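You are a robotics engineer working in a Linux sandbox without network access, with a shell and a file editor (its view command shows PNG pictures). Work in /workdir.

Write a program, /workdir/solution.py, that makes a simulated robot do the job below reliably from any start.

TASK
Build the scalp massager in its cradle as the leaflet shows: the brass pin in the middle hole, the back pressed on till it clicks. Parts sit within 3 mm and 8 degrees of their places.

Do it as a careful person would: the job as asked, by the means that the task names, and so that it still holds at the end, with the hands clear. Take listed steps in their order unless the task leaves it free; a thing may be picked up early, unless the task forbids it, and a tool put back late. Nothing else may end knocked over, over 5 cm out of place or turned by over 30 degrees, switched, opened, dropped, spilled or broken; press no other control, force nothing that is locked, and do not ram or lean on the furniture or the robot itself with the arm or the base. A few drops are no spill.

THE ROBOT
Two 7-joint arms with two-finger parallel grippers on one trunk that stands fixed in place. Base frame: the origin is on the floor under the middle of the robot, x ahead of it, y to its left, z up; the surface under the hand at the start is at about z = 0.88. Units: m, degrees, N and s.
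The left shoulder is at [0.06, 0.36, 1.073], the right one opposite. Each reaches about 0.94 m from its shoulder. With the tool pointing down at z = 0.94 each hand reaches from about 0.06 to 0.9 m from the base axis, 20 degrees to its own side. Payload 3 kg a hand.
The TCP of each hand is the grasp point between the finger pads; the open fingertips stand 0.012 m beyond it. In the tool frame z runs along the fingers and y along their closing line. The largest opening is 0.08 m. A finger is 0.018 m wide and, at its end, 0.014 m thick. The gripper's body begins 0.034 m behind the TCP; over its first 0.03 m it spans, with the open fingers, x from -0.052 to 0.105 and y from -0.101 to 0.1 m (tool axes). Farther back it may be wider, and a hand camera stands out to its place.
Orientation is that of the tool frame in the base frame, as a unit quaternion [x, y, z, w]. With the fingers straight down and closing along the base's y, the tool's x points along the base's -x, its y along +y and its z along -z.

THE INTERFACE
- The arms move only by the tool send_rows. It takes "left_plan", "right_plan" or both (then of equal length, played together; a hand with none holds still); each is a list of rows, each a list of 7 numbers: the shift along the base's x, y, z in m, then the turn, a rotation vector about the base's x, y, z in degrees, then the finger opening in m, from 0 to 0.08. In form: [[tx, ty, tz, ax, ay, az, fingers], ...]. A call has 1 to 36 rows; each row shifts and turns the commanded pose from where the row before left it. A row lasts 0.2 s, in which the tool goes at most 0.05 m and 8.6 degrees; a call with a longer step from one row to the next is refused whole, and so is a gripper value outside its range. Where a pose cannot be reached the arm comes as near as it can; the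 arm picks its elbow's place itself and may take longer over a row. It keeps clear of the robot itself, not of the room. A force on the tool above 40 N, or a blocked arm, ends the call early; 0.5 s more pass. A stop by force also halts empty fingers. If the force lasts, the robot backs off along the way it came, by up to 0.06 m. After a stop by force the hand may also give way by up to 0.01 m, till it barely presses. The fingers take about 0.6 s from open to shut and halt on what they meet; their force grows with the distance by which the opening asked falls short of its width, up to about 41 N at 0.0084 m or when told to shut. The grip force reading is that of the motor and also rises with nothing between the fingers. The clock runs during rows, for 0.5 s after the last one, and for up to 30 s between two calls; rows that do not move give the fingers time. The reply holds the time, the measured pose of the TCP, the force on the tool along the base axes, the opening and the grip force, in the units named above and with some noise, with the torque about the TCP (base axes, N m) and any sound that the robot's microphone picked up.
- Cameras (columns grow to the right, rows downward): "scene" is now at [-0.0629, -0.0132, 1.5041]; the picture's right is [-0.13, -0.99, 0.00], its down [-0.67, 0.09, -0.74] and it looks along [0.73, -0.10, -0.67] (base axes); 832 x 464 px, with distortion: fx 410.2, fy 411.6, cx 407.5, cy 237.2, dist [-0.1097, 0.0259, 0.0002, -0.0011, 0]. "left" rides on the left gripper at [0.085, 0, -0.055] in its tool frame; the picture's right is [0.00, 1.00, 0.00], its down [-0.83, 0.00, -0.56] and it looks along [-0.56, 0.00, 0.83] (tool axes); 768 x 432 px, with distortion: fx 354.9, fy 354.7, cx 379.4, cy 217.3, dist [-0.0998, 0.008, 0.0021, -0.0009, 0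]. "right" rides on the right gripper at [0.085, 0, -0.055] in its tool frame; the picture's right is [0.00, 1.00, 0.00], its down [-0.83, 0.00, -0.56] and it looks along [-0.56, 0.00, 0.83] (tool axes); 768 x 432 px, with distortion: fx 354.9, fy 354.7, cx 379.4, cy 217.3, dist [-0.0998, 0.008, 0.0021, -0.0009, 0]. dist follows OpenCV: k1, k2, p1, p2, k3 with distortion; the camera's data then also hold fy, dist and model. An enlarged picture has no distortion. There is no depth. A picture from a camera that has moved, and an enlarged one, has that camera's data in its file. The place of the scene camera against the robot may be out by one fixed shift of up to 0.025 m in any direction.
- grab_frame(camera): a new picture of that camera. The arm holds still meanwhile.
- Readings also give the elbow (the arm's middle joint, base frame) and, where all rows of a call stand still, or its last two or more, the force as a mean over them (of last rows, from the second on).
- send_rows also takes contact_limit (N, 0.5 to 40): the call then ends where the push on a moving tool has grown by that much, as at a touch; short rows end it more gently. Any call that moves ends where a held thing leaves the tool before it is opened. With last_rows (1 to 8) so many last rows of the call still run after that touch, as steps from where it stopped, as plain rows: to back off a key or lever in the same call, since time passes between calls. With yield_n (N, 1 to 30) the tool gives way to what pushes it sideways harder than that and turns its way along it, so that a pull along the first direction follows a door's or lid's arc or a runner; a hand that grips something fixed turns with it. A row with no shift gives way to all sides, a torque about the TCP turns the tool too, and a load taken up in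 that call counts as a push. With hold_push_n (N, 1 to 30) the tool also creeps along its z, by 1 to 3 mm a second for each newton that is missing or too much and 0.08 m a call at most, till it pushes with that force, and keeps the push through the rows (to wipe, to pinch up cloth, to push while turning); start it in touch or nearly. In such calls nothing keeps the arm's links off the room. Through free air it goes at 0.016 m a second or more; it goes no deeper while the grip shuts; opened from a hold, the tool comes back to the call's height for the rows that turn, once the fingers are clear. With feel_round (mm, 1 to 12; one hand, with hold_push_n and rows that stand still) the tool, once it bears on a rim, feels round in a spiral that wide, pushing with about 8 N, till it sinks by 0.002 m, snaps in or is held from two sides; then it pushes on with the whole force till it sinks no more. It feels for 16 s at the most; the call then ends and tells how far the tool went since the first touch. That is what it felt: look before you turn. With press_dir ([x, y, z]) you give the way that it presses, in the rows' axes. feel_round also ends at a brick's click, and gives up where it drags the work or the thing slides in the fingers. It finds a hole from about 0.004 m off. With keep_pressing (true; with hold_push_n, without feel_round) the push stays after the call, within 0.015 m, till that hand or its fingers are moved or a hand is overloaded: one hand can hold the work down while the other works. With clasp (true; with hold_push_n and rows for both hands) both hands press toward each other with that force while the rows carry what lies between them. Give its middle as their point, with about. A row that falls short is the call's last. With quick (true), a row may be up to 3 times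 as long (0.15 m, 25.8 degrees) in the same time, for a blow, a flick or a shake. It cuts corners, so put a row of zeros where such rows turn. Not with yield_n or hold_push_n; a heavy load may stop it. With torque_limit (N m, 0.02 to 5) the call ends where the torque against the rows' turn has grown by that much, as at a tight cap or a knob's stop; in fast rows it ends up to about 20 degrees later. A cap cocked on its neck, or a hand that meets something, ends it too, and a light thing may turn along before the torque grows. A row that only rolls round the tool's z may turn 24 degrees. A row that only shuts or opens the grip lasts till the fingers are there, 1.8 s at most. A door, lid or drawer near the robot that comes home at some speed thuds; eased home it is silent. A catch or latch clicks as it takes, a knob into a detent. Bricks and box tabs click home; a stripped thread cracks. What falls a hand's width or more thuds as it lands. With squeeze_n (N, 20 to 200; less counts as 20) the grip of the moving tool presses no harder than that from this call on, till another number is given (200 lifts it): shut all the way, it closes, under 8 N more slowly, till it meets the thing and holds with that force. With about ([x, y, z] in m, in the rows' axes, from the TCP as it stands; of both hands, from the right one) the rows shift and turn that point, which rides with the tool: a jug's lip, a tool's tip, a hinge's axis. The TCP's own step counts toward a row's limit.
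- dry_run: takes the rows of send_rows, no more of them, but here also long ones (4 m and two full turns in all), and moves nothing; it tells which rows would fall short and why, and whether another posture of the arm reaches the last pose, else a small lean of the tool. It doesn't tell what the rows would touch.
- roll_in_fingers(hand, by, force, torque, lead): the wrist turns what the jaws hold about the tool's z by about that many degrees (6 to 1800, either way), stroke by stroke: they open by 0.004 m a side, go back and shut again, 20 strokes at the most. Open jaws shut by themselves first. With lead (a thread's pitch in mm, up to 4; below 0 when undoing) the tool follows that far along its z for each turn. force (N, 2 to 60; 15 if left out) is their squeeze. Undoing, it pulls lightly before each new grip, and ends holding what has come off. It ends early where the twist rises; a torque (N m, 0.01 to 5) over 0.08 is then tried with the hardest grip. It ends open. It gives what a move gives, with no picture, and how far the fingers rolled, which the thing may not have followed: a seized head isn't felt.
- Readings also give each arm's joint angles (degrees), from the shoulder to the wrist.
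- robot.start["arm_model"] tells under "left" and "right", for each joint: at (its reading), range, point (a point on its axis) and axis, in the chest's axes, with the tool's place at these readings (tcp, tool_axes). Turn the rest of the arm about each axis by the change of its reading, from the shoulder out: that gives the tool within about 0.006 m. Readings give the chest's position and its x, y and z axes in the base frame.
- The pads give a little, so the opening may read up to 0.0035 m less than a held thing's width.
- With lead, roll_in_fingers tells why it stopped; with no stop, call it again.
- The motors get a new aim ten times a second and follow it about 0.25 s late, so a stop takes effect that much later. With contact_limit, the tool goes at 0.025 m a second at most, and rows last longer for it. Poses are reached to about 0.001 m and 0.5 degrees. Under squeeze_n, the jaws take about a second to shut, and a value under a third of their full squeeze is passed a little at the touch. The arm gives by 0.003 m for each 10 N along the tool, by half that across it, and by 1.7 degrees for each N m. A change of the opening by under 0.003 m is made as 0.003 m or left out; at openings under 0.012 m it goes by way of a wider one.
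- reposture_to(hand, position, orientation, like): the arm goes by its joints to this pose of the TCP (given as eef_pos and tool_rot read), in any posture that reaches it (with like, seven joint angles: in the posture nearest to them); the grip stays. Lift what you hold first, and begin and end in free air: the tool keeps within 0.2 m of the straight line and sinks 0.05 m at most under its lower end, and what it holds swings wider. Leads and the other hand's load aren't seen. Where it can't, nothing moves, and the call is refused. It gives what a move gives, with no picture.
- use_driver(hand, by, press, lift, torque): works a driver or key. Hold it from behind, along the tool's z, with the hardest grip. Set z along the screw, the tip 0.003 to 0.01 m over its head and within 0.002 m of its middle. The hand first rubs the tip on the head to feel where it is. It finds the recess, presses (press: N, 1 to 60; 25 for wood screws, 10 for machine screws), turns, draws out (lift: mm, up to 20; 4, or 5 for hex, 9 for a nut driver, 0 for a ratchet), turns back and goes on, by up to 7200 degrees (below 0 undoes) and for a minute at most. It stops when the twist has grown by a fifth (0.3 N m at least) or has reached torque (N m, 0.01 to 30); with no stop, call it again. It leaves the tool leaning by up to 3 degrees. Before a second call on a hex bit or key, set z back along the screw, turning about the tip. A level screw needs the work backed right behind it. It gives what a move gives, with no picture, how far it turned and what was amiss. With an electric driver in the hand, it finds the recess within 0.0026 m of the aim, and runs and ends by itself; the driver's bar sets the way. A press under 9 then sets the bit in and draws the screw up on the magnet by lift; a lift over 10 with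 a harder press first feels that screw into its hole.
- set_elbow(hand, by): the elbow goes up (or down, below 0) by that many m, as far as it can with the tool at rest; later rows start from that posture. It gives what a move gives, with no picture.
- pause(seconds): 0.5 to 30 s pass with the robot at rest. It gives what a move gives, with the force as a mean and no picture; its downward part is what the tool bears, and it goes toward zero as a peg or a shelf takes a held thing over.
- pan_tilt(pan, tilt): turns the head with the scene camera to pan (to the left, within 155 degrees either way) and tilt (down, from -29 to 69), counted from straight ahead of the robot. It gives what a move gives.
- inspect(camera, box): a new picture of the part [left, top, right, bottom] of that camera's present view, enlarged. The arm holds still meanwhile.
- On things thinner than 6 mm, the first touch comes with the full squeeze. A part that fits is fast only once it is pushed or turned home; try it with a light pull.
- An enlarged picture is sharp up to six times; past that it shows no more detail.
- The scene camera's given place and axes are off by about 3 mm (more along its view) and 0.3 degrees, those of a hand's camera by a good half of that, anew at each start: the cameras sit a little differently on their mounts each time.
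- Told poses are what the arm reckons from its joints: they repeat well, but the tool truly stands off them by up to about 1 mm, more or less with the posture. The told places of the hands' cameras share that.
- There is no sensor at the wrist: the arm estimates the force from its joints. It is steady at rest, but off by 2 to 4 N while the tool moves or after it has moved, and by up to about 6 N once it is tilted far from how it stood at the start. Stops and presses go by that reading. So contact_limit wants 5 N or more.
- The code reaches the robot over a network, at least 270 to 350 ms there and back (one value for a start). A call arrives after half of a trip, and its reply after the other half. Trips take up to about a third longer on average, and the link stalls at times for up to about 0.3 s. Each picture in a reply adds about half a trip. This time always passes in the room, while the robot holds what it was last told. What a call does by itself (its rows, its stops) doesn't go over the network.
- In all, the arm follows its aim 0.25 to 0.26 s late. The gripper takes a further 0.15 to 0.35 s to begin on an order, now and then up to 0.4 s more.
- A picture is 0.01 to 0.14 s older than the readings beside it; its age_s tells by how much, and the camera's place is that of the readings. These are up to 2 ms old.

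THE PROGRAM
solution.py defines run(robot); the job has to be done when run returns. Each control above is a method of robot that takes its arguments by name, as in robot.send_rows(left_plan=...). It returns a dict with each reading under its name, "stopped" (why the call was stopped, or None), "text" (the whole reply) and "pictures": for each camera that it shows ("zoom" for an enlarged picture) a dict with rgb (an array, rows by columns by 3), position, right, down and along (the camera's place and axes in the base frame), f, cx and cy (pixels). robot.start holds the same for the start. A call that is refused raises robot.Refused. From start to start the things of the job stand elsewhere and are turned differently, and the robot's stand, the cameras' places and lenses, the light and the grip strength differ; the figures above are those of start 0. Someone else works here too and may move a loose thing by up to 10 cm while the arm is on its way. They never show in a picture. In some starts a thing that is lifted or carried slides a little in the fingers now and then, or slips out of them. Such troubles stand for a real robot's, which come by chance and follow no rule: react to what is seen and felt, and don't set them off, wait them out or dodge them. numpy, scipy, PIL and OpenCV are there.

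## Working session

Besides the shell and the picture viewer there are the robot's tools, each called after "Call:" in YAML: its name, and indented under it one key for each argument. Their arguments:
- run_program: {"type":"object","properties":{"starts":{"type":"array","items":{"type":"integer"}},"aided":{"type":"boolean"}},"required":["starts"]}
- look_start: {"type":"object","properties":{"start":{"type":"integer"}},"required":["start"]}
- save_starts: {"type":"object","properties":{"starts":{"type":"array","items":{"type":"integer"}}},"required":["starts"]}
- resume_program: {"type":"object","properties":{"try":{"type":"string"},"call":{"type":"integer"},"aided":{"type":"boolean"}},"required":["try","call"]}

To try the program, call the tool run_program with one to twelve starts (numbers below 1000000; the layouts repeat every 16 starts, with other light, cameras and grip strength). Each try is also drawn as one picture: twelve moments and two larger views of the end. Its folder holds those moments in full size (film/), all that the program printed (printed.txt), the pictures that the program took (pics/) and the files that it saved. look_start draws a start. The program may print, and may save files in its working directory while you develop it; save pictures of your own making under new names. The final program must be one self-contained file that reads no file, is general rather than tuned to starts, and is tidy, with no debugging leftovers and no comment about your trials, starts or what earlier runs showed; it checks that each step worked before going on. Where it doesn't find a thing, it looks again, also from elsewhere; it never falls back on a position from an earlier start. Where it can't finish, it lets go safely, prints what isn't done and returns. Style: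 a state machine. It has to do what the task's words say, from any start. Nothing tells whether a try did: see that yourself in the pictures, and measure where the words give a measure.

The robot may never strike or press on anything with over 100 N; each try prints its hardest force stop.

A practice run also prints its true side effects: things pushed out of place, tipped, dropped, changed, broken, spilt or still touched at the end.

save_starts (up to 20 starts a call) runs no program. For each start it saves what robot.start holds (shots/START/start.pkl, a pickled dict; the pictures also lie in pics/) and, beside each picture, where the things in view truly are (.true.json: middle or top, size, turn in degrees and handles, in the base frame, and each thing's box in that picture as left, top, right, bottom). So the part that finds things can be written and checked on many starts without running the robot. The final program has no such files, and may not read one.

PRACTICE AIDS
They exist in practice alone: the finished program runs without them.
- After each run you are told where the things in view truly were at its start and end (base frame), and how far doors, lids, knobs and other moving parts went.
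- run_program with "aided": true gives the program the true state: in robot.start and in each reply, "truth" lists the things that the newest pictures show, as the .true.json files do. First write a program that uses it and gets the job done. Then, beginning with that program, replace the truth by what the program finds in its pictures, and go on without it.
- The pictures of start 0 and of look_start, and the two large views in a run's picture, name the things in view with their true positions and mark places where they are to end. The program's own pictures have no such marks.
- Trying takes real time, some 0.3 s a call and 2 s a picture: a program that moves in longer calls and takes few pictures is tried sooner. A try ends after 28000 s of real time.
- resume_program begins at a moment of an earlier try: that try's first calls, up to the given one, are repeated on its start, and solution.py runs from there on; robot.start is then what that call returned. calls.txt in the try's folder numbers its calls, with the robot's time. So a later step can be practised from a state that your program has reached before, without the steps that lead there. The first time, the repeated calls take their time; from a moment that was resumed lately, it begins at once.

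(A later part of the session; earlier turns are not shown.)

```bash
cd /workdir; cat dev/src/00_head.py dev/src/10_shapes.py dev/src/20_hand.py
```

```text
"""Builds the scalp massager in its cradle: brass pin, six wooden pins, pressure disc, back.

The parts are found with the hand cameras, by colour first and then by fitting their known shapes
to the edges in the pictures. Every grasp is chosen by checking a model of the hand against the
things around the part. A state machine (class Job) takes the leaflet's steps in their order and
looks at the result of each one before it goes on.
"""
import heapq
import itertools
from collections import namedtuple

import cv2
import numpy as np
from scipy import ndimage
from scipy.spatial import cKDTree
from scipy.spatial.transform import Rotation

MM = 0.001
UP = np.array([0.0, 0.0, 1.0])
TOOL_DOWN = np.diag([-1.0, 1.0, -1.0])
COUNTER_HEIGHT = 0.88

Pose = namedtuple("Pose", "p R")


def LOG(*words, level=1):
    print(*words)


class Setback(Exception):
    """A step did not go as planned; the job looks around and carries on from what it sees."""


# ---------------------------------------------------------------------------------- geometry

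def unit(v):
    return v / np.linalg.norm(v, axis=-1, keepdims=True)


def spin(vector):
    return Rotation.from_rotvec(vector).as_matrix()


def spin_of(matrix):
    return Rotation.from_matrix(matrix).as_rotvec()


def yaw(degrees):
    return spin(np.multiply.outer(np.radians(degrees), UP))


def attitude(heading, tilt=0.0, roll=0.0):
    """Tool axes. The camera looks along the heading; a positive tilt leans the fingers that way."""
    angles = np.stack(np.broadcast_arrays(heading, roll, np.negative(tilt)), -1)
    return Rotation.from_euler("ZXY", angles, degrees=True).as_matrix() @ TOOL_DOWN


def attitude_angles(R):
    heading, roll, pitch = Rotation.from_matrix(R @ TOOL_DOWN).as_euler("ZXY", degrees=True)
    return np.array([heading, -pitch, roll])


def turn_onto(a, b):
    """The shortest rotation that takes the direction a to the direction b."""
    normal = np.cross(a, b)
    sine = np.linalg.norm(normal)
    if sine < 1e-9:
        normal, sine = unit(np.cross(a, [0.6, 0.8, 0.0])), 1.0
        return spin(normal * (np.pi if a @ b < 0 else 0.0))
    return spin(normal / sine * np.arctan2(sine, a @ b))


def angle_between(a, b):
    return np.degrees(np.arccos(np.clip(a @ b, -1.0, 1.0)))


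def direction(heading, elevation=0.0):
    h, e = np.broadcast_arrays(np.radians(heading), np.radians(elevation))
    return np.stack([np.cos(h) * np.cos(e), np.sin(h) * np.cos(e), np.sin(e)], -1)


def heading_of(v):
    return np.degrees(np.arctan2(v[1], v[0]))


def combinations(*values):
    """One array per argument; together they hold every combination of the values."""
    return [grid.ravel() for grid in np.meshgrid(*values, indexing="ij")]


def likeness_of_turns(many, one):
    """The cosine of the angle between each of many rotations and another."""
    return (np.einsum("...ij,ij", many, one) - 1) / 2


def alike(many, one, distance, degrees):
    """Which of many poses lie within a distance and an angle of another."""
    return ((np.linalg.norm(many.p - one.p, axis=-1) < distance)
            & (likeness_of_turns(many.R, one.R) > np.cos(np.radians(degrees))))


def raised(pose, height):
    return Pose(pose.p + height * UP, pose.R)


# ---------------------------------------------------------------------------------- the parts

class Shape:
    """A turned part. The outline runs from the foot to the top, as (radius, height) in mm."""
    CELL = 0.2 * MM
    BORDER = 12 * MM

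    def __init__(self, name, outline, creases=()):
        self.name = name
        self.outline = np.array(outline, float) * MM
        self.creases = set(creases)
        self.radius, self.length = self.outline.max(0)
        step = unit(np.diff(self.outline, axis=0))
        self.normals = np.column_stack([step[:, 1], -step[:, 0]])
        self.field = self._distance_field()

    def _distance_field(self):
        size = np.ceil((self.outline.max(0) + [self.BORDER, 2 * self.BORDER]) / self.CELL).astype(int)
        spots = np.moveaxis(np.indices(size), 0, -1) * self.CELL - [0, self.BORDER]
        nearest = np.full(size, np.inf)
        inside = np.zeros(size, bool)
        for a, b in zip(self.outline, self.outline[1:]):
            share = np.clip((spots - a) @ (b - a) / ((b - a) @ (b - a)), 0, 1)
            nearest = np.minimum(nearest, np.linalg.norm(spots - a - share[..., None] * (b - a), axis=-1))
            if a[1] != b[1]:
                crossing = a[0] + (spots[..., 1] - a[1]) * (b[0] - a[0]) / (b[1] - a[1])
                inside ^= ((a[1] > spots[..., 1]) != (b[1] > spots[..., 1])) & (spots[..., 0] < crossing)
        return np.where(inside, -nearest, nearest).astype(np.float32)

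    def distance(self, radius, height):
        row = np.minimum(radius / self.CELL + 0.5, self.field.shape[0] - 1).astype(int)
        column = np.clip((height + self.BORDER) / self.CELL + 0.5, 0, self.field.shape[1] - 1).astype(int)
        return self.field[row, column]


def pin_shape(name, length):
    neck = length - 10
    return Shape(name, [(0, 0), (2.1, 0.6), (3.6, 4), (4.5, neck - 11), (4.5, neck), (7, neck),
                        (7, length - 1), (6, length), (0, length)], creases=(5, 6))


WOOD = pin_shape("wooden pin", 44)
BRASS = pin_shape("brass pin", 38)
DISC = Shape("pressure disc", [(0, 0), (34, 0), (35, 1), (35, 5), (5.8, 5), (5.8, 18), (5, 19), (0, 19)], creases=(3, 5))
BACK = Shape("back", [(0, 0), (34, 0), (36, 3), (36, 8), (40, 8), (40, 11), (30, 17.5), (12.3, 21), (12.3, 31),
                      (16.6, 37), (18, 48), (13, 53.4), (0, 54)], creases=(5,))
HEAD = Shape("head", [(0, 0), (40, 0), (40, 31), (37, 31), (36, 8), (0, 8)], creases=(2, 3))
CRADLE = Shape("cradle", [(36, 0), (49, 0), (49, 41), (42, 41), (36, 36), (36, 0)], creases=(2, 3))
STAND = Shape("stand", [(5, 0), (14, 0), (14, 21), (5, 21), (5, 0)], creases=(2, 3))
PINS = (BRASS, WOOD)

BOARD_HALF = np.array([150, 210]) * MM
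BOARD_THICKNESS = 12 * MM
STAND_PLACES = np.array([(-90, 110), (-30, 110), (30, 110), (-90, 165), (-30, 165), (30, 165), (90, 165)]) * MM
HEAD_LIFT = 32 * MM
HEAD_FLOOR = 8 * MM
HOLE_CIRCLE = 24 * MM
PIN_HEAD = 10 * MM
PIN_SLOPE = 7.0
DISC_PLATE = 5 * MM


class Body:
    """A turned part at a place: its foot and the direction from there to its top."""

    def __init__(self, shape, foot, axis=UP):
        self.shape = shape
        self.foot = np.array(foot, float)
        self.axis = unit(np.array(axis, float))

    def at(self, height):
        return self.foot + np.multiply.outer(height, self.axis)

    @property
    def middle(self):
        return self.at(self.shape.length / 2)

    @property
    def top(self):
        return self.at(self.shape.length)

    def moved(self, shift, turn=np.eye(3)):
        """The body turned about its middle and shifted."""
        axis = turn @ self.axis
        return Body(self.shape, self.middle + shift - axis * self.shape.length / 2, axis)

    def offset_from(self, other):
        return max(np.linalg.norm(self.foot - other.foot), np.linalg.norm(self.top - other.top))

    def into(self, pose):
        return Body(self.shape, (self.foot - pose.p) @ pose.R, self.axis @ pose.R)

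    def out_of(self, pose):
        return Body(self.shape, pose.p + pose.R @ self.foot, pose.R @ self.axis)

    def bounds(self):
        spread = self.shape.radius * np.sqrt(np.maximum(1 - self.axis ** 2, 0))
        return np.minimum(self.foot, self.top) - spread, np.maximum(self.foot, self.top) + spread

    def distance(self, points):
        offset = points - self.foot
        height = offset @ self.axis
        radius = np.sqrt(np.maximum(np.einsum("...i,...i", offset, offset) - height ** 2, 0))
        return self.shape.distance(radius, height)

    def skin(self, spacing=2 * MM):
        """Points on the surface."""
        outline = self.shape.outline
        rings = np.vstack([np.linspace(a, b, int(np.linalg.norm(b - a) / spacing) + 2)
                           for a, b in zip(outline, outline[1:])])
        around = direction(np.arange(0, 360, 22.5)) @ turn_onto(UP, self.axis).T
        return (self.at(rings[:, 1])[:, None] + rings[:, :1, None] * around).reshape(-1, 3)

    def edges(self, eye):
        """Points and tangents of the outline and the creases that face an eye."""
        shape = self.shape
        eye_height = (eye - self.foot) @ self.axis
        sideways = eye - self.at(eye_height)
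        eye_radius = np.linalg.norm(sideways)
        toward = sideways / eye_radius
        across = np.cross(self.axis, toward)
        points, tangents = [], []
        for i, ((r, h), (r2, h2), (nr, nh)) in enumerate(zip(shape.outline, shape.outline[1:], shape.normals)):
            cosine = (r + nh / nr * (h - eye_height)) / eye_radius if nr > 1e-6 else 2.0
            if abs(cosine) < 1:
                count = max(1, int(np.hypot(r2 - r, h2 - h) / (1.5 * MM)))
                share = (np.arange(count)[:, None] + 0.5) / count
                for side in (1, -1):
                    out = cosine * toward + side * np.sqrt(1 - cosine ** 2) * across
                    run = (r2 - r) * out + (h2 - h) * self.axis
                    points.append(self.at(h) + r * out + share * run)
                    tangents.append(np.tile(unit(run), (count, 1)))
            mr, mh = shape.normals[i - 1]
            if i == 0 or mr * nh - mh * nr < 0:
                continue
            angle = np.linspace(0, 2 * np.pi, int(np.clip(4000 * r, 16, 90)), endpoint=False)
            facing = sum(a * (eye_radius * np.cos(angle) - r) + b * (eye_height - h) > 0
                         for a, b in ((mr, mh), (nr, nh)))
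            angle = angle[(facing == 1) | ((facing == 2) & (i in shape.creases))]
            out = np.outer(np.cos(angle), toward) + np.outer(np.sin(angle), across)
            points.append(self.at(h) + r * out)
            tangents.append(np.cross(self.axis, out))
        return np.vstack(points), np.vstack(tangents)


class Board:
    """The parts board: the middle of its top face and its heading."""

    def __init__(self, middle, heading):
        self.middle = np.array(middle, float)
        self.heading = heading
        self.R = yaw(heading)
        self.cradle = Body(CRADLE, self.middle)
        self.stands = [Body(STAND, self.place(*spot)) for spot in STAND_PLACES]
        self.landmarks = [self, self.cradle, *self.stands]
        self.height = self.middle[2]
        self.counter = self.height - BOARD_THICKNESS

    def place(self, x, y, z=0.0):
        return self.middle + np.stack(np.broadcast_arrays(x, y, z), -1) @ self.R.T

    def local(self, points):
        return (points - self.middle) @ self.R

    def outside(self, points):
        """How far points lie beyond the board's rim, seen from above."""
        return (np.abs(self.local(points)[..., :2]) - BOARD_HALF).max(-1)

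    def ground(self, points):
        return np.where(self.outside(points) < 0, self.height, self.counter)

    def lay(self, part):
        """A part as it comes to rest on the board or the counter."""
        axis = direction(heading_of(part.axis), PIN_SLOPE) if part.shape in PINS else UP
        part = part.moved(0.0, turn_onto(part.axis, axis))
        return part.moved((self.ground(part.middle) - part.skin()[:, 2].min()) * UP)

    def levelled(self, part):
        """A part that was seen to lie about flat, as it must truly lie; any other part as it is."""
        laid = self.lay(part)
        return laid if laid.offset_from(part) < 2.2 * MM else part

    def bounds(self):
        spread = np.append(np.abs(self.R[:2, :2]) @ BOARD_HALF, 0)
        return self.middle - spread - BOARD_THICKNESS * UP, self.middle + spread

    def distance(self, points):
        return np.maximum(self.outside(points), points[..., 2] - self.height)

    def edges(self, eye):
        """Points and tangents of the rim, except where the eye also sees the board's side."""
        corners = self.place(*(BOARD_HALF * [(1, 1), (-1, 1), (-1, -1), (1, -1), (1, 1)]).T)
        points, tangents = [np.zeros((0, 3))], [np.zeros((0, 3))]
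        for a, b in zip(corners, corners[1:]):
            if not 0 < np.cross(unit(b - a), UP) @ unit(eye - (a + b) / 2) < 0.3:
                points.append(np.linspace(a, b, 40)[1:-1])
                tangents.append(np.tile(unit(b - a), (38, 1)))
        return np.vstack(points), np.vstack(tangents)


def distance_to(things, points, limit=Shape.BORDER):
    """The distance from each point to the nearest of the things, up to a limit."""
    flat = points.reshape(-1, 3)
    result = np.full(len(flat), limit)
    low, high = flat.min(0, initial=np.inf), flat.max(0, initial=-np.inf)
    columns = np.ascontiguousarray(flat.T)
    for thing in things:
        first, last = thing.bounds()
        first, last = first - limit, last + limit
        if (first > high).any() or (last < low).any():
            continue
        near = np.flatnonzero((columns[2] < last[2]) & (columns[1] > first[1]) & (columns[1] < last[1])
                              & (columns[0] > first[0]) & (columns[0] < last[0]))
        result[near] = np.minimum(result[near], thing.distance(flat[near]))
    return result.reshape(points.shape[:-1])


# ---------------------------------------------------------------------------------- the hand

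CAMERA_PLACE = np.array([0.085, 0.0, -0.055])
CAMERA_LOOK = unit(np.array([-0.5625, 0.0, 0.8268]))
CAMERA_AXES = np.array([[0.0, 1.0, 0.0], np.cross(CAMERA_LOOK, [0.0, 1.0, 0.0]), CAMERA_LOOK])
PAD_HALF_WIDTH = 9 * MM
PAD_END = 12 * MM


def block(first, second):
    """The eight corners of a tapered block between two rectangles (x0, x1, y0, y1, z), in mm."""
    return np.array([[[(x, y, z) for y in (y0, y1)] for x in (x0, x1)]
                     for x0, x1, y0, y1, z in (first, second)], float) * MM


def block_skin(corners, spacing):
    spans = [np.linalg.norm(np.diff(corners, axis=k), axis=-1).max() for k in range(3)]
    shares = combinations(*(np.linspace(0, 1, int(span / spacing) + 2) for span in spans))
    shares = np.array(shares)[:, np.isin(shares, (0.0, 1.0)).any(0)]
    return np.einsum("in,jn,kn,ijkl->nl", *(np.stack([1 - s, s]) for s in shares), corners)


FINGER_BLOCKS = [block((-9, 9, 0, 14, 12), (-9, 9, 0, 14, -5)),
                 block((-9, 9, 6, 14.5, -5), (-10, 10, 16, 25.5, -23)),
                 block((-10, 10, 10, 25.5, -23), (-10.5, 10.5, 10, 25.5, -35))]
PALM_BLOCKS = [block((-16, 16, -96, 96, -34), (-18.5, 18.5, -105, 105, -48)),
               block((-18.5, 18.5, -105, 105, -48), (-26, 26, -105, 105, -100)),
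               block((-52, -20, -16, 16, -43), (-52, -20, -16, 16, -81)),
               block((89, 93, -13, 13, -46), (72, 109, -13, 13, -64)),
               block((72, 109, -13, 13, -64), (80, 96, -13, 13, -83)),
               block((74, 80, -6, 6, -64), (22, 36, -6, 6, -93)),
               block((-45, 45, -45, 45, -100), (-60, 60, -60, 60, -150))]


class HandPoints:
    """Points on the hand, for checking it against the things around."""

    def __init__(self, finger_spacings, palm_spacings):
        finger = np.vstack([block_skin(b, s * MM) for b, s in zip(FINGER_BLOCKS, finger_spacings)])
        palm = np.vstack([block_skin(b, s * MM) for b, s in zip(PALM_BLOCKS, palm_spacings)])
        self.points = np.vstack([finger, finger * [1, -1, 1], palm])
        self.side = np.repeat([0.5, -0.5, 0.0], [len(finger), len(finger), len(palm)])

    def placed(self, p, R, opening):
        """The points in the room; the arguments may hold many poses."""
        points = self.points @ np.swapaxes(R, -1, -2) + p[..., None, :]
        return points + np.multiply.outer(opening, self.side)[..., None] * R[..., None, :, 1]


FINE_HAND = HandPoints((2.2, 3, 4), (4, 14, 5, 5, 8, 8, 30))
ROUGH_HAND = HandPoints((7.5, 15, 30), (15, 300, 20, 30, 60, 60, 300))


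class Kinematics:
    """The arm's joints, and the posture that it takes when it follows a path of the tool."""
    ELBOW, WRIST = 3, 5

    def __init__(self, model, chest):
        self.rest = np.radians(model["at"])
        self.limits = np.radians(model["range"])
        self.pivots = np.array(model["point"]) + chest
        self.axes = unit(np.array(model["axis"], float))
        self.tool = Pose(np.array(model["tcp"]) + chest, Rotation.from_matrix(np.transpose(model["tool_axes"])).as_matrix())
        self.shoulder = self.pivots[0]
        to_tool = (self.tool.p - self.pivots[self.WRIST]) @ self.tool.R
        self.tool_length, self.tool_offset = to_tool[2], np.hypot(*to_tool[:2])
        self.length = sum(np.linalg.norm(self.pivots[self.ELBOW] - self.pivots[k]) for k in (0, self.WRIST))

    def forward(self, joints):
        R, shift = np.eye(3), np.zeros(3)
        pivots, axes = np.empty((7, 3)), np.empty((7, 3))
        for i, turn in enumerate(spin(self.axes * (joints - self.rest)[:, None])):
            pivots[i], axes[i] = R @ self.pivots[i] + shift, R @ self.axes[i]
            R = R @ turn
            shift = pivots[i] - R @ self.pivots[i]
        return Pose(R @ self.tool.p + shift, R @ self.tool.R), pivots, axes

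    def spare_reach(self, p, R):
        """How much farther the wrist could be from the shoulder; the arguments may hold many poses."""
        offset = p - self.tool_length * R[..., 2] - self.shoulder
        along = (offset * R[..., 2]).sum(-1)
        across = np.sqrt(np.maximum((offset ** 2).sum(-1) - along ** 2, 0))
        return self.length - np.hypot(along, across - self.tool_offset)

    def spare_turn(self, joints):
        """How many degrees each joint is from its nearer stop."""
        return np.degrees(np.minimum(joints - self.limits[:, 0], self.limits[:, 1] - joints))

    def swivel(self, joints):
        """How far the elbow stands off the upright plane through the shoulder and the wrist."""
        pivots = self.forward(joints)[1] - self.shoulder
        return abs(pivots[self.ELBOW] @ unit(np.cross(UP, pivots[self.WRIST])))

    def follow(self, joints, path):
        """The joint angles at the end of a path and the joints' places along it; None if the arm cannot follow."""
        places = []
        least = np.minimum(self.spare_turn(joints) - 1.0, 4.0)
        for goal in path:
            before = joints
            for _ in range(6):
                tool, pivots, axes = self.forward(joints)
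                error = np.append(goal.p - tool.p, spin_of(goal.R @ tool.R.T))
                if np.abs(error).max() < 1.5 * MM:
                    break
                J = np.vstack([np.cross(axes, tool.p - pivots).T, axes.T])
                joints = joints + J.T @ np.linalg.solve(J @ J.T + 1e-5 * np.eye(6), error)
            else:
                return None
            if (self.spare_turn(joints) < least).any() or np.abs(joints - before).max() > np.radians(28):
                return None
            places.append(pivots)
        return joints, np.array(places)


def line(start, goal, windings=0, stride=0.035, swing=7.0):
    """Poses from start to goal that set off and arrive gently; windings adds full turns of heading."""
    first, last = attitude_angles(start.R), attitude_angles(goal.R)
    change = last - first
    change[0] = (change[0] + 180) % 360 - 180 + 360 * windings
    turning = np.hypot(abs(change[0]) + 0.5 * abs(change[2]), abs(change[1]) + 0.5 * abs(change[2]))
    steps = max(np.linalg.norm(goal.p - start.p) / stride, turning / swing)
    if steps < 0.1:
        return [goal]
    count = int(steps) + 3
    speeds = np.minimum(np.minimum(np.arange(count) + 1, count - np.arange(count)), 3.0)
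    speeds = np.append(speeds, 1.0) if count < 4 else np.insert(speeds, count // 2, 3.0)
    shares = np.cumsum(speeds) / speeds.sum()
    turns = attitude(*(first + np.outer(shares, change)).T)
    return [Pose(start.p + s * (goal.p - start.p), R) for s, R in zip(shares, turns)]


def in_short_steps(start, path):
    """The path with poses put in where a step would be too long for a row."""
    poses = []
    for before, after in zip([start, *path], path):
        shift, turn = after.p - before.p, spin_of(after.R @ before.R.T)
        count = int(max(np.linalg.norm(shift) / 0.048, np.degrees(np.linalg.norm(turn)) / 8.3)) + 1
        poses += [Pose(before.p + shift * k / count, spin(turn * k / count) @ before.R) for k in range(1, count + 1)]
    return poses


class Arm:
    """One arm: what it was last told, what it reads, and its hand camera."""
    ROWS_PER_CALL = 36

    def __init__(self, robot, side, readings):
        self.robot, self.side, self.readings = robot, side, readings
        self.kinematics = Kinematics(robot.start["arm_model"][side], robot.start["chest position"])
        self.lens = robot.start["pictures"][side]
        self.camera_error = np.zeros((2, 3))
        self.board_colour = np.zeros(3, np.float32)
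        self.aim = self.pose
        self.opening = min(self.width, 0.08)
        self.heard = ""

    @property
    def pose(self):
        return Pose(np.array(self.readings[self.side + "_eef_pos"], float),
                    Rotation.from_quat(self.readings[self.side + "_tool_rot"]).as_matrix())

    @property
    def joints(self):
        return np.radians(self.readings[self.side + "_joint angles"])

    @property
    def width(self):
        return self.readings[self.side + "_grip_width"]

    @property
    def force(self):
        return np.array(self.readings[self.side + "_ft_force"], float)

    def send(self, path, give=5 * MM, **options):
        """Runs along a path. Returns why the arm was stopped, or None. It may give way by so much."""
        path = in_short_steps(self.aim, path)
        for first in range(0, len(path), self.ROWS_PER_CALL):
            rows = []
            for pose in path[first:first + self.ROWS_PER_CALL]:
                turn = np.degrees(spin_of(pose.R @ self.aim.R.T))
                rows.append([float(v) for v in (*(pose.p - self.aim.p), *turn, self.opening)])
                self.aim = pose
            reply = self.robot.send_rows(**{self.side + "_plan": rows}, **options)
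            self.readings.update(reply)
            self.heard += str(reply.get("heard") or "")
            if reply["stopped"] or not alike(self.pose, self.aim, give, 4.0):
                self.aim = self.pose
                return reply["stopped"] or "it fell short of its goal"
        return None

    def go(self, path):
        """Runs along a path through free air and comes to rest; later steps count from where it rests."""
        stop = self.send([*path, path[-1]])
        if stop:
            raise Setback(f"the {self.side} arm was stopped on its way ({stop})")
        LOG('      rest', np.round((self.pose.p - self.aim.p) / MM, 1), np.round(np.degrees(spin_of(self.pose.R @ self.aim.R.T)), 1), level=2)
        self.aim = self.pose

    def creep(self, goal, stride, limit):
        """Goes straight up or down to a goal and stops at a touch. Returns how much of the way is left."""
        height = self.aim.p[2] - goal.p[2]
        path = [raised(goal, rest) for rest in np.linspace(height, 0.0, int(abs(height) / stride) + 2)]
        return np.linalg.norm(self.pose.p - goal.p) if self.send([*path, goal], contact_limit=limit) else 0.0

    def lower(self, goal, careful):
        """Goes down to a goal; before the careful last stretch it makes up for how far it has strayed."""
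        left = self.creep(raised(goal, careful), 4 * MM, limit=7.0)
        if left > 0:
            return left + careful
        self.aim = self.pose
        return self.creep(goal, 1.5 * MM, limit=6.0)

    def lift(self, goal):
        return self.creep(goal, 4 * MM, limit=15.0)

    def raise_elbow(self):
        """Brings an elbow that has wandered sideways back to the top."""
        if self.kinematics.swivel(self.joints) > 45 * MM:
            self.readings.update(self.robot.set_elbow(hand=self.side, by=0.3))
            self.aim = self.pose

    def settle(self):
        """Waits till the fingers have come to rest."""
        self.readings.update(self.robot.pause(seconds=1.0))

    def holds(self, held):
        low, high = grip_widths(held)
        return low < self.width < high

    def set_fingers(self, opening, **options):
        self.opening = float(np.clip(opening, 0.0, 0.08))
        self.send([self.aim], give=10 * MM, **options)

    def reposture(self, pose):
        """Goes by the joints to a pose, bent as at the start and with no twist in the arm."""
        self.readings.update(self.robot.reposture_to(
            hand=self.side, position=pose.p.tolist(), orientation=Rotation.from_matrix(pose.R).as_quat().tolist(),
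            like=[angle * (k % 2) for k, angle in enumerate(self.robot.start[self.side + "_joint angles"])]))
        self.aim = self.pose

    def picture(self, points=None):
        """A picture of the hand camera; with points, enlarged so that it just holds them."""
        if points is None:
            return View(self.robot.grab_frame(camera=self.side)["pictures"][self.side], self)
        right, down, along = CAMERA_AXES @ self.pose.R.T
        whole = View(dict(self.lens, position=self.pose.p + self.pose.R @ CAMERA_PLACE,
                          right=right, down=down, along=along), self)
        pixels = whole.project(points)
        size = np.array(whole.size, float)
        low, high = np.clip(pixels.min(0), 0, size), np.clip(pixels.max(0), 0, size)
        half = size / 2 * np.clip(((high - low) / size).max(), 0.18, 1.0)
        middle = np.clip((low + high) / 2, half, size - half)
        box = [int(v) for v in (*(middle - half), *(middle + half))]
        return View(self.robot.inspect(camera=self.side, box=box)["pictures"]["zoom"], self)
```

```bash
cd /workdir; cat dev/src/30_view.py dev/src/40_find.py | head -c 29500
```

```text
# ---------------------------------------------------------------------------------- pictures

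def sample(image, pixels, method=cv2.INTER_LINEAR):
    """The image's values at an array of (column, row); zero outside of it."""
    flat = pixels.reshape(-1, 2)
    padded = np.zeros((len(flat) // 1024 + 1, 1024, 2), np.float32)
    padded.reshape(-1, 2)[:len(flat)] = flat
    values = cv2.remap(image, padded, None, method).reshape(-1, *image.shape[2:])
    return values[:len(flat)].reshape(*pixels.shape[:-1], *image.shape[2:])


def ramp(values, none, full):
    return np.clip((values - none) / (full - none), 0, 1)


class View:
    """A picture with its camera. The camera's place and axes can be corrected after the fact."""

    def __init__(self, picture, arm=None):
        self.rgb = np.asarray(picture["rgb"])
        self.size = self.rgb.shape[1::-1]
        self.focal = np.array([picture["f"], picture.get("fy") or picture["f"]])
        self.centre = np.array([picture["cx"], picture["cy"]])
        self.distortion = picture["dist"][:4] if picture.get("dist") is not None else np.zeros(4)
        self.eye = np.array(picture["position"], float)
        self.axes = Rotation.from_matrix([picture["right"], picture["down"], picture["along"]]).as_matrix()
        self.free = np.zeros(self.rgb.shape[:2], np.uint8)
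        self.free[3:-3, 3:-3] = 1
        self.arm, self.likenesses = arm, {}
        if arm is not None:
            self.tool = arm.pose
            self.correct(*arm.camera_error @ self.tool.R.T)
            self._mask_fingers(arm.width)
        red, green, blue = np.moveaxis(np.log(cv2.GaussianBlur(self.rgb.astype(np.float32), (0, 0), 0.8) + 8), -1, 0)
        self.colours = np.dstack([red - blue, green - (red + blue) / 2, (red + green + blue) / 3])
        self.tones = self.rgb.astype(np.float32) @ np.float32([[0.33, 0.9, -0.6], [0.33, 0, 1.2], [0.33, -0.9, -0.6]]) / 255

    def correct(self, shift, turn):
        self.eye = self.eye + shift
        self.axes = self.axes @ spin(turn).T

    def into_tool(self):
        """From now on the view works in the tool's frame."""
        self.eye, self.axes = (self.eye - self.tool.p) @ self.tool.R, self.axes @ self.tool.R

    def _mask_fingers(self, width):
        for corners, side in itertools.product(FINGER_BLOCKS, (1, -1)):
            grown = corners + 1.5 * MM * np.sign(corners - corners.mean((0, 1, 2)))
            points = (block_skin(grown, 6 * MM) + [0, width / 2, 0]) * [1, side, 1]
            hull = cv2.convexHull(self.project(self.tool.p + points @ self.tool.R.T).astype(np.int32))
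            cv2.fillConvexPoly(self.free, hull, 0)

    def project(self, points):
        right, down, along = np.moveaxis((points - self.eye) @ self.axes.T, -1, 0)
        along = np.maximum(along, np.hypot(right, down) / 1.7 + 1e-6)
        x, y = right / along, down / along
        k1, k2, p1, p2 = self.distortion
        r2 = x * x + y * y
        scale = 1 + k1 * r2 + k2 * r2 * r2
        bent = np.stack([x * scale + 2 * p1 * x * y + p2 * (r2 + 2 * x * x),
                         y * scale + 2 * p2 * x * y + p1 * (r2 + 2 * y * y)], -1)
        return bent * self.focal + self.centre

    def read(self, image, points):
        return sample(image, self.project(points))

    def shows(self, points, things=()):
        """Which points lie in the picture, hidden neither by the fingers nor by the things."""
        shown = sample(self.free, self.project(points), cv2.INTER_NEAREST) > 0
        if len(things) and shown.any():
            starts = points[shown][:, None]
            rays = starts + np.geomspace(1.0, 100.0, 36)[:, None] * MM * unit(self.eye - starts)
            shown[shown] = distance_to(things, rays, 0.0).min(1) > -0.25 * MM
        return shown

    def cover(self, body, margin=1):
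        """A mask of the pixels within the body's hull."""
        mask = np.zeros_like(self.free)
        hull = cv2.convexHull(np.rint(self.project(body.skin(10 * MM))).astype(np.int32))
        return cv2.dilate(cv2.fillConvexPoly(mask, hull, 1), np.ones((2 * margin + 1,) * 2))

    def likeness(self, shape):
        """For each pixel, from 0 to 1, how well its colour suits a part; colours count from the board's."""
        if shape not in self.likenesses:
            self.likenesses[shape] = self._compare_colours(shape)
        return self.likenesses[shape]

    def _compare_colours(self, shape):
        warm, green, _ = np.moveaxis(self.colours - self.arm.board_colour, -1, 0)
        if shape is WOOD:
            glare = ramp(self.rgb[..., 0].astype(np.float32), 240, 252)
            return (ramp(warm, 0.15, 0.25) * ramp(warm, 0.7, 0.55)
                    * ramp(green, 0.0, 0.025) * ramp(green - 0.05 * glare, 0.12, 0.08))
        if shape is BRASS:
            return ramp(warm, 0.3, 0.5) * ramp(green - 0.1 * warm, 0.02, 0.05)
        if shape is DISC:
            return ramp(green - 0.5 * np.abs(warm), 0.1, 0.3)
        return ramp(warm, 0.25, 0.45) * ramp(green - 0.12 * warm, -0.02, -0.05)

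    def match(self, points, tangents, reach, image):
        """Looks for the image's edges beside a model's edge points.

        Gives each point's miss in m, the direction in the room along which it counts, and a weight.
        """
        pixels = self.project(points)
        along = unit(self.project(points + 0.1 * MM * tangents) - pixels + 1e-9)
        normal = along[:, ::-1] * [1, -1]
        slopes = np.stack([((self.project(points + 0.1 * MM * e) - pixels) * normal).sum(1) for e in np.eye(3)], 1)
        scale = np.linalg.norm(slopes, axis=1) / (0.1 * MM)
        step = max(reach * np.median(scale), 2.0) / 8
        offsets = np.arange(-9, 10) * step
        spots = pixels[:, None] + offsets[:, None] * normal[:, None]
        change = sum(sample(image, spots + max(step, 0.8) * (shift * along + normal)[:, None])
                     - sample(image, spots + max(step, 0.8) * (shift * along - normal)[:, None]) for shift in (-1, 0, 1))
        strength = np.linalg.norm(np.atleast_3d(change), axis=-1) / 3
        before, here, after = strength[:, :-2], strength[:, 1:-1], strength[:, 2:]
        merit = here * (here >= np.maximum(before, after)) * np.exp(-(offsets[1:-1] / offsets[-1]) ** 2)
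        best = np.arange(len(points)), merit.argmax(1)
        between = (before - after)[best] / np.minimum(2 * (before + after - 2 * here)[best], -1e-9)
        miss = (offsets[1:-1][best[1]] + step * np.clip(between, -0.5, 0.5)) / scale
        return miss, unit(slopes), ramp(merit[best], 0.02, 0.1)


class Outline:
    """The edges of some bodies as far as a view shows them."""

    def __init__(self, view, bodies, others=()):
        points, tangents = (np.vstack(part) for part in zip(*(body.edges(view.eye) for body in bodies)))
        shown = view.shows(points, [*bodies, *others])
        self.view, self.points, self.tangents = view, points[shown], tangents[shown]
        distance = np.linalg.norm(self.points - view.eye, axis=1)
        self.blur = np.hypot(0.2 * MM, 0.4 * distance / view.focal[0])

    def equations(self, pivot, reach, image):
        """Weighted rows and misses for a shift and a turn about the pivot."""
        if not len(self.points):
            return np.zeros((0, 6)), np.zeros(0)
        miss, slopes, weight = self.view.match(self.points, self.tangents, reach, image)
        weight = np.sqrt(weight) / (1 + (miss / np.maximum(reach / 2.5, 1.5 * self.blur)) ** 2) / (3 * self.blur)
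        return np.hstack([slopes, np.cross(self.points - pivot, slopes)]) * weight[:, None], miss * weight

    def hits(self):
        """For each point, from 0 to 1, whether the picture has an edge right there."""
        if not len(self.points):
            return np.zeros(0)
        miss, _, weight = self.view.match(self.points, self.tangents, 1.5 * MM, self.view.tones)
        return np.sqrt(weight) * ramp(np.abs(miss) / self.blur, 3.0, 1.5)


def settle(equations, offset, spread):
    """The step that best meets the equations, held back by how far it is from the first guess."""
    rows, misses = (np.concatenate(part) for part in zip(*equations))
    return np.linalg.solve(rows.T @ rows + np.diag(spread ** -2.0), rows.T @ misses - offset / spread ** 2)


def leeway(shift, degrees):
    return np.concatenate([np.broadcast_to(shift, 3), np.radians(np.broadcast_to(degrees, 3))])


def fit(body, views, others, reaches, spread, by_colour=False):
    """Moves a body till its edges lie on those in the views."""
    images = [view.likeness(body.shape) if by_colour else view.tones for view in views]
    offset = np.zeros(6)
    for reach in reaches:
        step = settle([Outline(view, [body], others).equations(body.middle, reach * MM, image)
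                       for view, image in zip(views, images)], offset, spread)
        body, offset = body.moved(step[:3], spin(step[3:])), offset + step
    return body


def register(view, landmarks, others, reaches, spread):
    """Corrects a view's camera till the landmarks lie on its edges. Returns the whole correction."""
    offset = np.zeros(6)
    for reach in reaches:
        rows, misses = Outline(view, landmarks, others).equations(view.eye, reach * MM, view.tones)
        step = settle([(-rows, misses)], offset, spread)
        view.correct(step[:3], step[3:])
        offset += step
    return offset


# ---------------------------------------------------------------------------------- finding the board

def spot_board(view, middle, span, cell, headings):
    """The board's likeliest place near a middle, from the pattern of its stands and cradle; with a score."""
    template_span = BOARD_HALF.max() - 20 * MM
    across = np.arange(-template_span, template_span + cell / 2, cell)
    spots = np.stack(np.meshgrid(across, across, [0.0], indexing="ij"), -1)[:, :, 0]
    wide = np.arange(-span - template_span, span + template_span, cell)
    points = np.stack(np.meshgrid(wide, wide, [STAND.length], indexing="ij"), -1)[:, :, 0] + middle
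    seen = view.shows(points)
    warmth = view.read(view.colours, points)[..., 0]
    warmth = np.where(seen, np.clip(warmth - np.median(warmth[seen]), -0.2, 0.4), 0).astype(np.float32)
    best = (-1.0, None)
    for heading in headings:
        board = Board(np.zeros(3), heading)
        template = np.zeros(spots.shape[:2], np.float32)
        for body, weight in [(board.cradle, 0.5), *((stand, 1.0) for stand in board.stands)]:
            template[np.linalg.norm(spots - body.foot, axis=-1) < body.shape.radius] = weight
        inside = board.outside(spots) < -8 * MM
        template = (template - template[inside].mean()) * inside
        energy = cv2.matchTemplate(warmth ** 2, inside.astype(np.float32), cv2.TM_CCORR)
        scores = cv2.matchTemplate(warmth, template, cv2.TM_CCORR) / np.sqrt((energy + 1e-3 * inside.sum()) * (template ** 2).sum())
        at = np.unravel_index(scores.argmax(), scores.shape)
        if scores[at] > best[0]:
            best = scores[at], Board(middle + np.append(wide[list(at)] + template_span, 0), heading)
    return best


def calibrate(arm, views, board, board_spread):
    """Finds how the arm's camera sits on its mount and where the board stands. Returns the board."""
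    rows, values = [], []
    for view in views:
        lever, R = np.cross(np.eye(3), board.middle - view.eye).T, view.tool.R
        shift, turn = np.split(register(view, board.landmarks, (), (7, 6, 5, 4, 3, 2, 2, 1.5, 1.5), leeway(5 * MM, 0.6)), 2)
        noise = leeway(0.5 * MM, 0.2)
        zero = np.zeros((3, 3))
        rows.append(np.block([[R, lever @ R, -np.eye(3), zero], [zero, R, zero, -np.eye(3)]]) / noise[:, None])
        values.append(np.append(shift + lever @ turn, turn) / noise)
    spread = np.append(leeway(3 * MM, 0.2), board_spread)
    camera_shift, camera_turn, shift, turn = settle(list(zip(rows, values)), np.zeros(12), spread).reshape(4, 3)
    arm.camera_error = arm.camera_error + [camera_shift, camera_turn]
    for view in views:
        view.correct(shift + np.cross(turn, view.eye - board.middle), turn)
    return Board(board.middle + shift, board.heading + np.degrees(turn[2]))


def board_colour(view, board):
    points = board.place(*combinations(*np.linspace(-0.9, 0.9, 20) * BOARD_HALF[:, None]))
    return np.median(view.read(view.colours, points[view.shows(points)]), 0)


# ---------------------------------------------------------------------------------- finding the parts

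SEARCH_CELL = 2.5 * MM
SEARCH_ROOM = np.array([(-300, 200), (-310, 310), (-10, 75)]) * MM
LOOSE_SHAPES = (BACK, DISC, BRASS, WOOD)
BORNE_OUT = 0.55
HIDDEN = -1.0


def support(body, views, others):
    """From 0 to 1, how well the views bear a body out by its edges and its colour."""
    hits, colours = [], []
    skin = body.skin(3 * MM)
    for view in views:
        hits.append(Outline(view, [body], others).hits())
        facing = skin[body.distance(skin + 2 * MM * unit(view.eye - skin)) > 1.2 * MM]
        facing = facing[view.shows(facing, [body, *others])]
        glare = view.read(view.rgb, facing)[:, 0] > 250
        colours.append(np.maximum(view.read(view.likeness(body.shape), facing), 0.6 * glare))
    hits, colours = np.concatenate(hits), np.concatenate(colours)
    if min(len(hits), len(colours)) < 12 or len(colours) < 0.04 * len(skin):
        return HIDDEN
    return hits.mean() * ramp(colours.mean(), 0.2, 0.6)


def thickest(points, radius):
    return points[cKDTree(points).query_ball_point(points, radius, return_length=True).argmax()]


def streak(points, pin, elevations):
    """The middle and the direction of a cloud's thickest streak of a pin's length, and which points lie in it."""
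    middle = thickest(points, pin.radius)
    axes = direction(*combinations(np.arange(0, 360, 12), elevations))
    for _ in range(3):
        along = (points - middle) @ axes.T
        across = ((points - middle) ** 2).sum(1)[:, None] - along ** 2
        within = (np.abs(along) < 0.7 * pin.length) & (across < (5 * MM) ** 2)
        best = within.sum(0).argmax()
        axis, used, along = axes[best], within[:, best], along[within[:, best], best]
        middle = points[used].mean(0) + (np.percentile(along, (2, 98)).mean() - along.mean()) * axis
    return middle, axis, used


class Search:
    """Finds parts as clouds of points that have the part's colour in the views that show them."""

    def __init__(self, views, board, head):
        self.views, self.board, self.head, self.known = views, board, head, [*board.landmarks, head]
        self.unexplained = [view.free & ~(view.cover(board.cradle) & ~view.cover(head, 0)) for view in views]
        images = [np.dstack([view.likeness(shape) * mask for shape in LOOSE_SHAPES])
                  for view, mask in zip(views, self.unexplained)]
        xs, ys, heights = (np.arange(low, high, SEARCH_CELL) for low, high in SEARCH_ROOM)
        layer = board.place(*combinations(xs, ys), 0.0)
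        clouds = [[] for _ in LOOSE_SHAPES]
        for height in heights:
            points = layer + height * UP
            points = points[board.distance(points) > 0]
            votes = sum(view.read(image, points) for view, image in zip(views, images))
            for cloud, vote in zip(clouds, votes.T):
                cloud.append(points[vote > 1.3])
        self.clouds = {shape: np.vstack(cloud) for shape, cloud in zip(LOOSE_SHAPES, clouds)}

    def cloud(self, shape):
        points = self.clouds[shape]
        if shape is BACK:
            offsets = points - self.head.top
            points = points[(np.linalg.norm(offsets[:, :2], axis=1) > CRADLE.radius) | (offsets[:, 2] > 4 * MM)][::7]
        points = points[distance_to(self.known, points) > 2 * MM]
        shown = np.array([view.shows(points, self.known) & (view.read(mask, points) > 0)
                          for view, mask in zip(self.views, self.unexplained)])
        alike = np.array([view.read(view.likeness(shape), points) for view in self.views]) * shown
        return points[(alike.sum(0) > 1.3) & (alike.sum(0) > 0.62 * shown.sum(0))]

    def guesses(self, shape, points):
        """Ways in which a part may lie in the thickest bit of a cloud, and the points that they use."""
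        if shape not in PINS:
            middle = thickest(points, 30 * MM)
            for _ in range(4):
                used = np.linalg.norm((points - middle)[:, :2], axis=1) < shape.radius + 3 * MM
                middle = points[used].mean(0)
            heights = self.board.ground(middle), middle[2] - shape.length / 4
            return [Body(shape, [*middle[:2], height]) for height in heights], used
        middle, axis, used = streak(points, shape, (0, 20, 45, 70, 88))
        ways = [(middle, axis)]
        if axis[2] > 0.3:
            ways.append((np.append(middle[:2], self.board.ground(middle) + shape.length / 2), UP))
            low = points[(points[:, 2] < self.board.ground(points) + 11 * MM)
                         & (np.linalg.norm((points - middle)[:, :2], axis=1) < 0.7 * shape.length)]
            ways += [streak(low, shape, (0,))[:2]] if len(low) >= 10 else []
        return [Body(shape, at - sign * way * shape.length / 2, sign * way) for at, way in ways for sign in (1, -1)], used

    def refine(self, guess, spread, roughly):
        """The guess fitted to the views, after its support. A pin that stands free on its tip needs more of it."""
        if roughly:
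            reach = 4 if guess.shape in PINS else 8
            guess = fit(guess, self.views, self.known, np.linspace(reach, 2.5, reach), spread, by_colour=True)
        body = fit(guess, self.views, self.known, (2.5, 2, 1.5, 1.5), spread)
        props = [thing for thing in self.known if thing is not self.board]
        on_tip = body.shape in PINS and body.axis[2] > 0.5 and distance_to(props, body.skin()).min() > 2.5 * MM
        return support(body, self.views, self.known) - 0.1 * on_tip, body

    def accept(self, body):
        self.known.append(self.board.levelled(body))
        if body.shape in PINS:
            self.unexplained = [mask & ~view.cover(body) for view, mask in zip(self.views, self.unexplained)]

    def find(self, shape, count, usual=()):
        """Up to so many parts of a shape. Where the cloud lies at one of the usual places, that is tried first."""
        first = len(self.known)
        points = self.cloud(shape)
        for guess in usual:
            if (guess.distance(points) < 1 * MM).sum() >= 12 and len(self.known) < first + count:
                score, body = self.refine(guess, leeway(1.5 * MM, 1.5), roughly=False)
                LOG(shape.name, 'usual', round(score, 2))
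                if score > BORNE_OUT:
                    self.accept(body)
        tried = np.zeros((1, 3))
        for _ in range(count + 4):
            points = self.cloud(shape)
            points = points[cKDTree(tried).query(points)[0] > SEARCH_CELL]
            if len(self.known) == first + count or len(points) < 20:
                break
            guesses, used = self.guesses(shape, points)
            results = [self.refine(guess, leeway(10 * MM, 20), roughly=True) for guess in guesses]
            if shape in PINS:
                results += [self.refine(body.moved(slide * body.axis), leeway(4 * MM, 8), roughly=False)
                            for score, body in results if 0.3 < score < 0.75 for slide in (-3 * MM, 3 * MM)]
            score, body = max(results, key=lambda result: result[0])
            LOG(shape.name, int(used.sum()), [round(float(r[0]), 2) for r in results])
            tried = np.vstack([tried, points[used]])
            if score > BORNE_OUT:
                self.accept(body)
        return self.known[first:]


def hole_places(head, heading):
    """The mouths of the holes in the head's floor: the middle one, then the ring."""
    ring = direction(heading + np.arange(0, 360, 60)) @ turn_onto(UP, head.axis).T
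    return head.at(HEAD_FLOOR) + HOLE_CIRCLE * np.vstack([np.zeros(3), ring])


def hole_heading(head, views, headings):
    """The heading of the ring of holes, from the dark holes and the pale heads of the pins in them."""
    holes = np.array([hole_places(head, heading)[1:] for heading in headings])[:, :, None]
    circle = direction(np.arange(0, 360, 20))
    contrasts = []
    for height, inner, outer in ((-1.2 * MM, 3.4 * MM, 7.0 * MM), (PIN_HEAD, 5.2 * MM, 8.5 * MM)):
        sums = np.zeros((2, 2, len(headings), 6))
        for view in views:
            floor = np.median(view.read(view.colours, holes + 9 * MM * circle)[..., 2])
            image = view.likeness(WOOD) if height > 0 else ramp(view.colours[..., 2], floor - 0.1, floor - 0.7)
            for total, radius in zip(sums, (inner, outer)):
                points = holes + height * head.axis + radius * circle
                shown = view.shows(points + 1.5 * MM * head.axis, [head])
                total += [(view.read(image.astype(np.float32), points) * shown).sum(-1), shown.sum(-1)]
        means = sums[:, 0] / (sums[:, 1] + 3)
        contrasts.append(means[0] - means[1])
    score = ndimage.gaussian_filter1d(np.max(contrasts, 0).sum(1), 2.0, mode="nearest")
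    return headings[score.argmax()]


class Clutter:
    """Whatever else is on the counter, as an outline seen from above that is taken to reach up to a height."""
    CELL = 2.5 * MM
    HALF = np.array([330, 440]) * MM

    def __init__(self, views, board, parts):
        self.board, self.height = board, board.counter + 24 * MM
        xs, ys = (np.arange(-half, half, self.CELL) for half in self.HALF)
        points = board.place(xs[:, None], ys, 0.0)
        beyond = board.outside(points)
        seen, bare = np.zeros((2, *beyond.shape), bool)
        for view in views:
            shown, colours = view.shows(points), view.read(view.colours, points)
            beside = shown & (beyond > 10 * MM) & (beyond < 30 * MM)
            if beside.sum() > 300:
                warm, green, bright = np.moveaxis(colours - np.median(colours[beside], 0), -1, 0)
                bare |= shown & (np.abs(warm) < 0.2) & (np.abs(green) < 0.12) & (bright < 0.55)
                seen |= shown
        taken = seen & ~bare & (beyond > 3 * MM)
        for part in parts:
            if part.shape not in PINS:
                taken &= np.linalg.norm((points - part.foot)[..., :2], axis=-1) > part.shape.radius + 5 * MM
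        taken = ndimage.binary_opening(taken, np.ones((8, 8)))
        taken |= ndimage.binary_closing(taken, np.ones((15, 15))) & (beyond > 3 * MM)
        self.field = (ndimage.distance_transform_edt(~taken) - ndimage.distance_transform_edt(taken)) * self.CELL
        self.field -= np.sign(self.field) * self.CELL / 2

    def bounds(self):
        return self.board.middle - 1.0, np.append(self.board.middle[:2] + 1.0, self.height)

    def beside(self, points):
        cells = np.rint((self.board.local(points)[..., :2] + self.HALF) / self.CELL).astype(int)
        return self.field[tuple(np.moveaxis(np.clip(cells, 0, np.array(self.field.shape) - 1), -1, 0))]

    def distance(self, points):
        return np.maximum(self.beside(points), points[..., 2] - self.height)


class Leaflet:
    """The room behind the board in which the leaflet leans back."""
    LEAN = np.radians(30)

    def __init__(self, board):
        self.foot = board.place(BOARD_HALF[0] + 15 * MM, 0.0, -BOARD_THICKNESS)
        self.normal = board.R @ [-np.cos(self.LEAN), 0.0, np.sin(self.LEAN)]

    def bounds(self):
        return self.foot - [0.02, 0.4, 0.0], self.foot + [0.4, 0.4, 0.3]

    def distance(self, points):
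        return np.maximum((points - self.foot) @ self.normal, self.foot[2] + 30 * MM - points[..., 2])


class Bench:
    """What is known of the board, the massager's head, the parts and the things around them."""
    GROUND_WEIGHT = 3.0

    def __init__(self, board, clutter, head, heading, parts):
        self.board, self.clutter, self.head, self.heading, self.parts = board, clutter, head, heading, parts
        self.leaflet = Leaflet(board)

    def with_part(self, part):
        return Bench(self.board, self.clutter, self.head, self.heading, [*self.parts, part])

    def things(self, without=None):
        return [self.clutter, self.leaflet, *self.bodies(without)]

    def bodies(self, without=None):
        return [body for body in (self.board.cradle, *self.board.stands, self.head, *self.parts) if body is not without]

    @property
    def top(self):
        return max(body.bounds()[1][2] for body in self.bodies())

    def clearance(self, points, things):
        """The least gap of each set of points; a gap to the ground counts several times."""
        gaps = np.full(points.shape[:-1], Shape.BORDER)
        low = points[..., 2] < self.top + Shape.BORDER
        gaps[~low] = np.minimum(self.leaflet.distance(points[~low]), Shape.BORDER)
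        near = points[low]
        over_ground = near[:, 2] - np.where(self.board.outside(near) < 1.5 * MM, self.board.height, self.board.counter)
        gaps[low] = np.minimum(distance_to(things, near), self.GROUND_WEIGHT * over_ground)
        return gaps.min(-1)

    def seats(self, shape):
        """A part of this shape at each of the places where it belongs."""
        holes, axis = hole_places(self.head, self.heading), self.head.axis
        if shape in PINS:
            feet = (holes[:1] if shape is BRASS else holes[1:]) + (PIN_HEAD - shape.length) * axis
        else:
            feet = holes[:1] + (PIN_HEAD + (DISC_PLATE if shape is BACK else 0.0)) * axis
        return [Body(shape, foot, axis) for foot in feet]

    @staticmethod
    def sits(part, seat):
        return (part.shape is seat.shape and np.linalg.norm(part.top - seat.top) < 3 * MM
                and angle_between(part.axis, seat.axis) < (8 if part.shape in PINS else 4))

    def free_seats(self, shape):
        return [seat for seat in self.seats(shape) if not any(self.sits(part, seat) for part in self.parts)]

    def loose(self, shape=None):
        return [part for part in self.parts if shape in (None, part.shape)
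                and not any(self.sits(part, seat) for seat in self.seats(part.shape))]

    def strays(self):
        """The loose parts that lie in or on the head."""
        return [part for part in self.loose() if part.middle[2] > self.head.foot[2] - 15 * MM
                and np.linalg.norm((part.middle - self.head.foot)[:2]) < HEAD.radius + 5 * MM]
```

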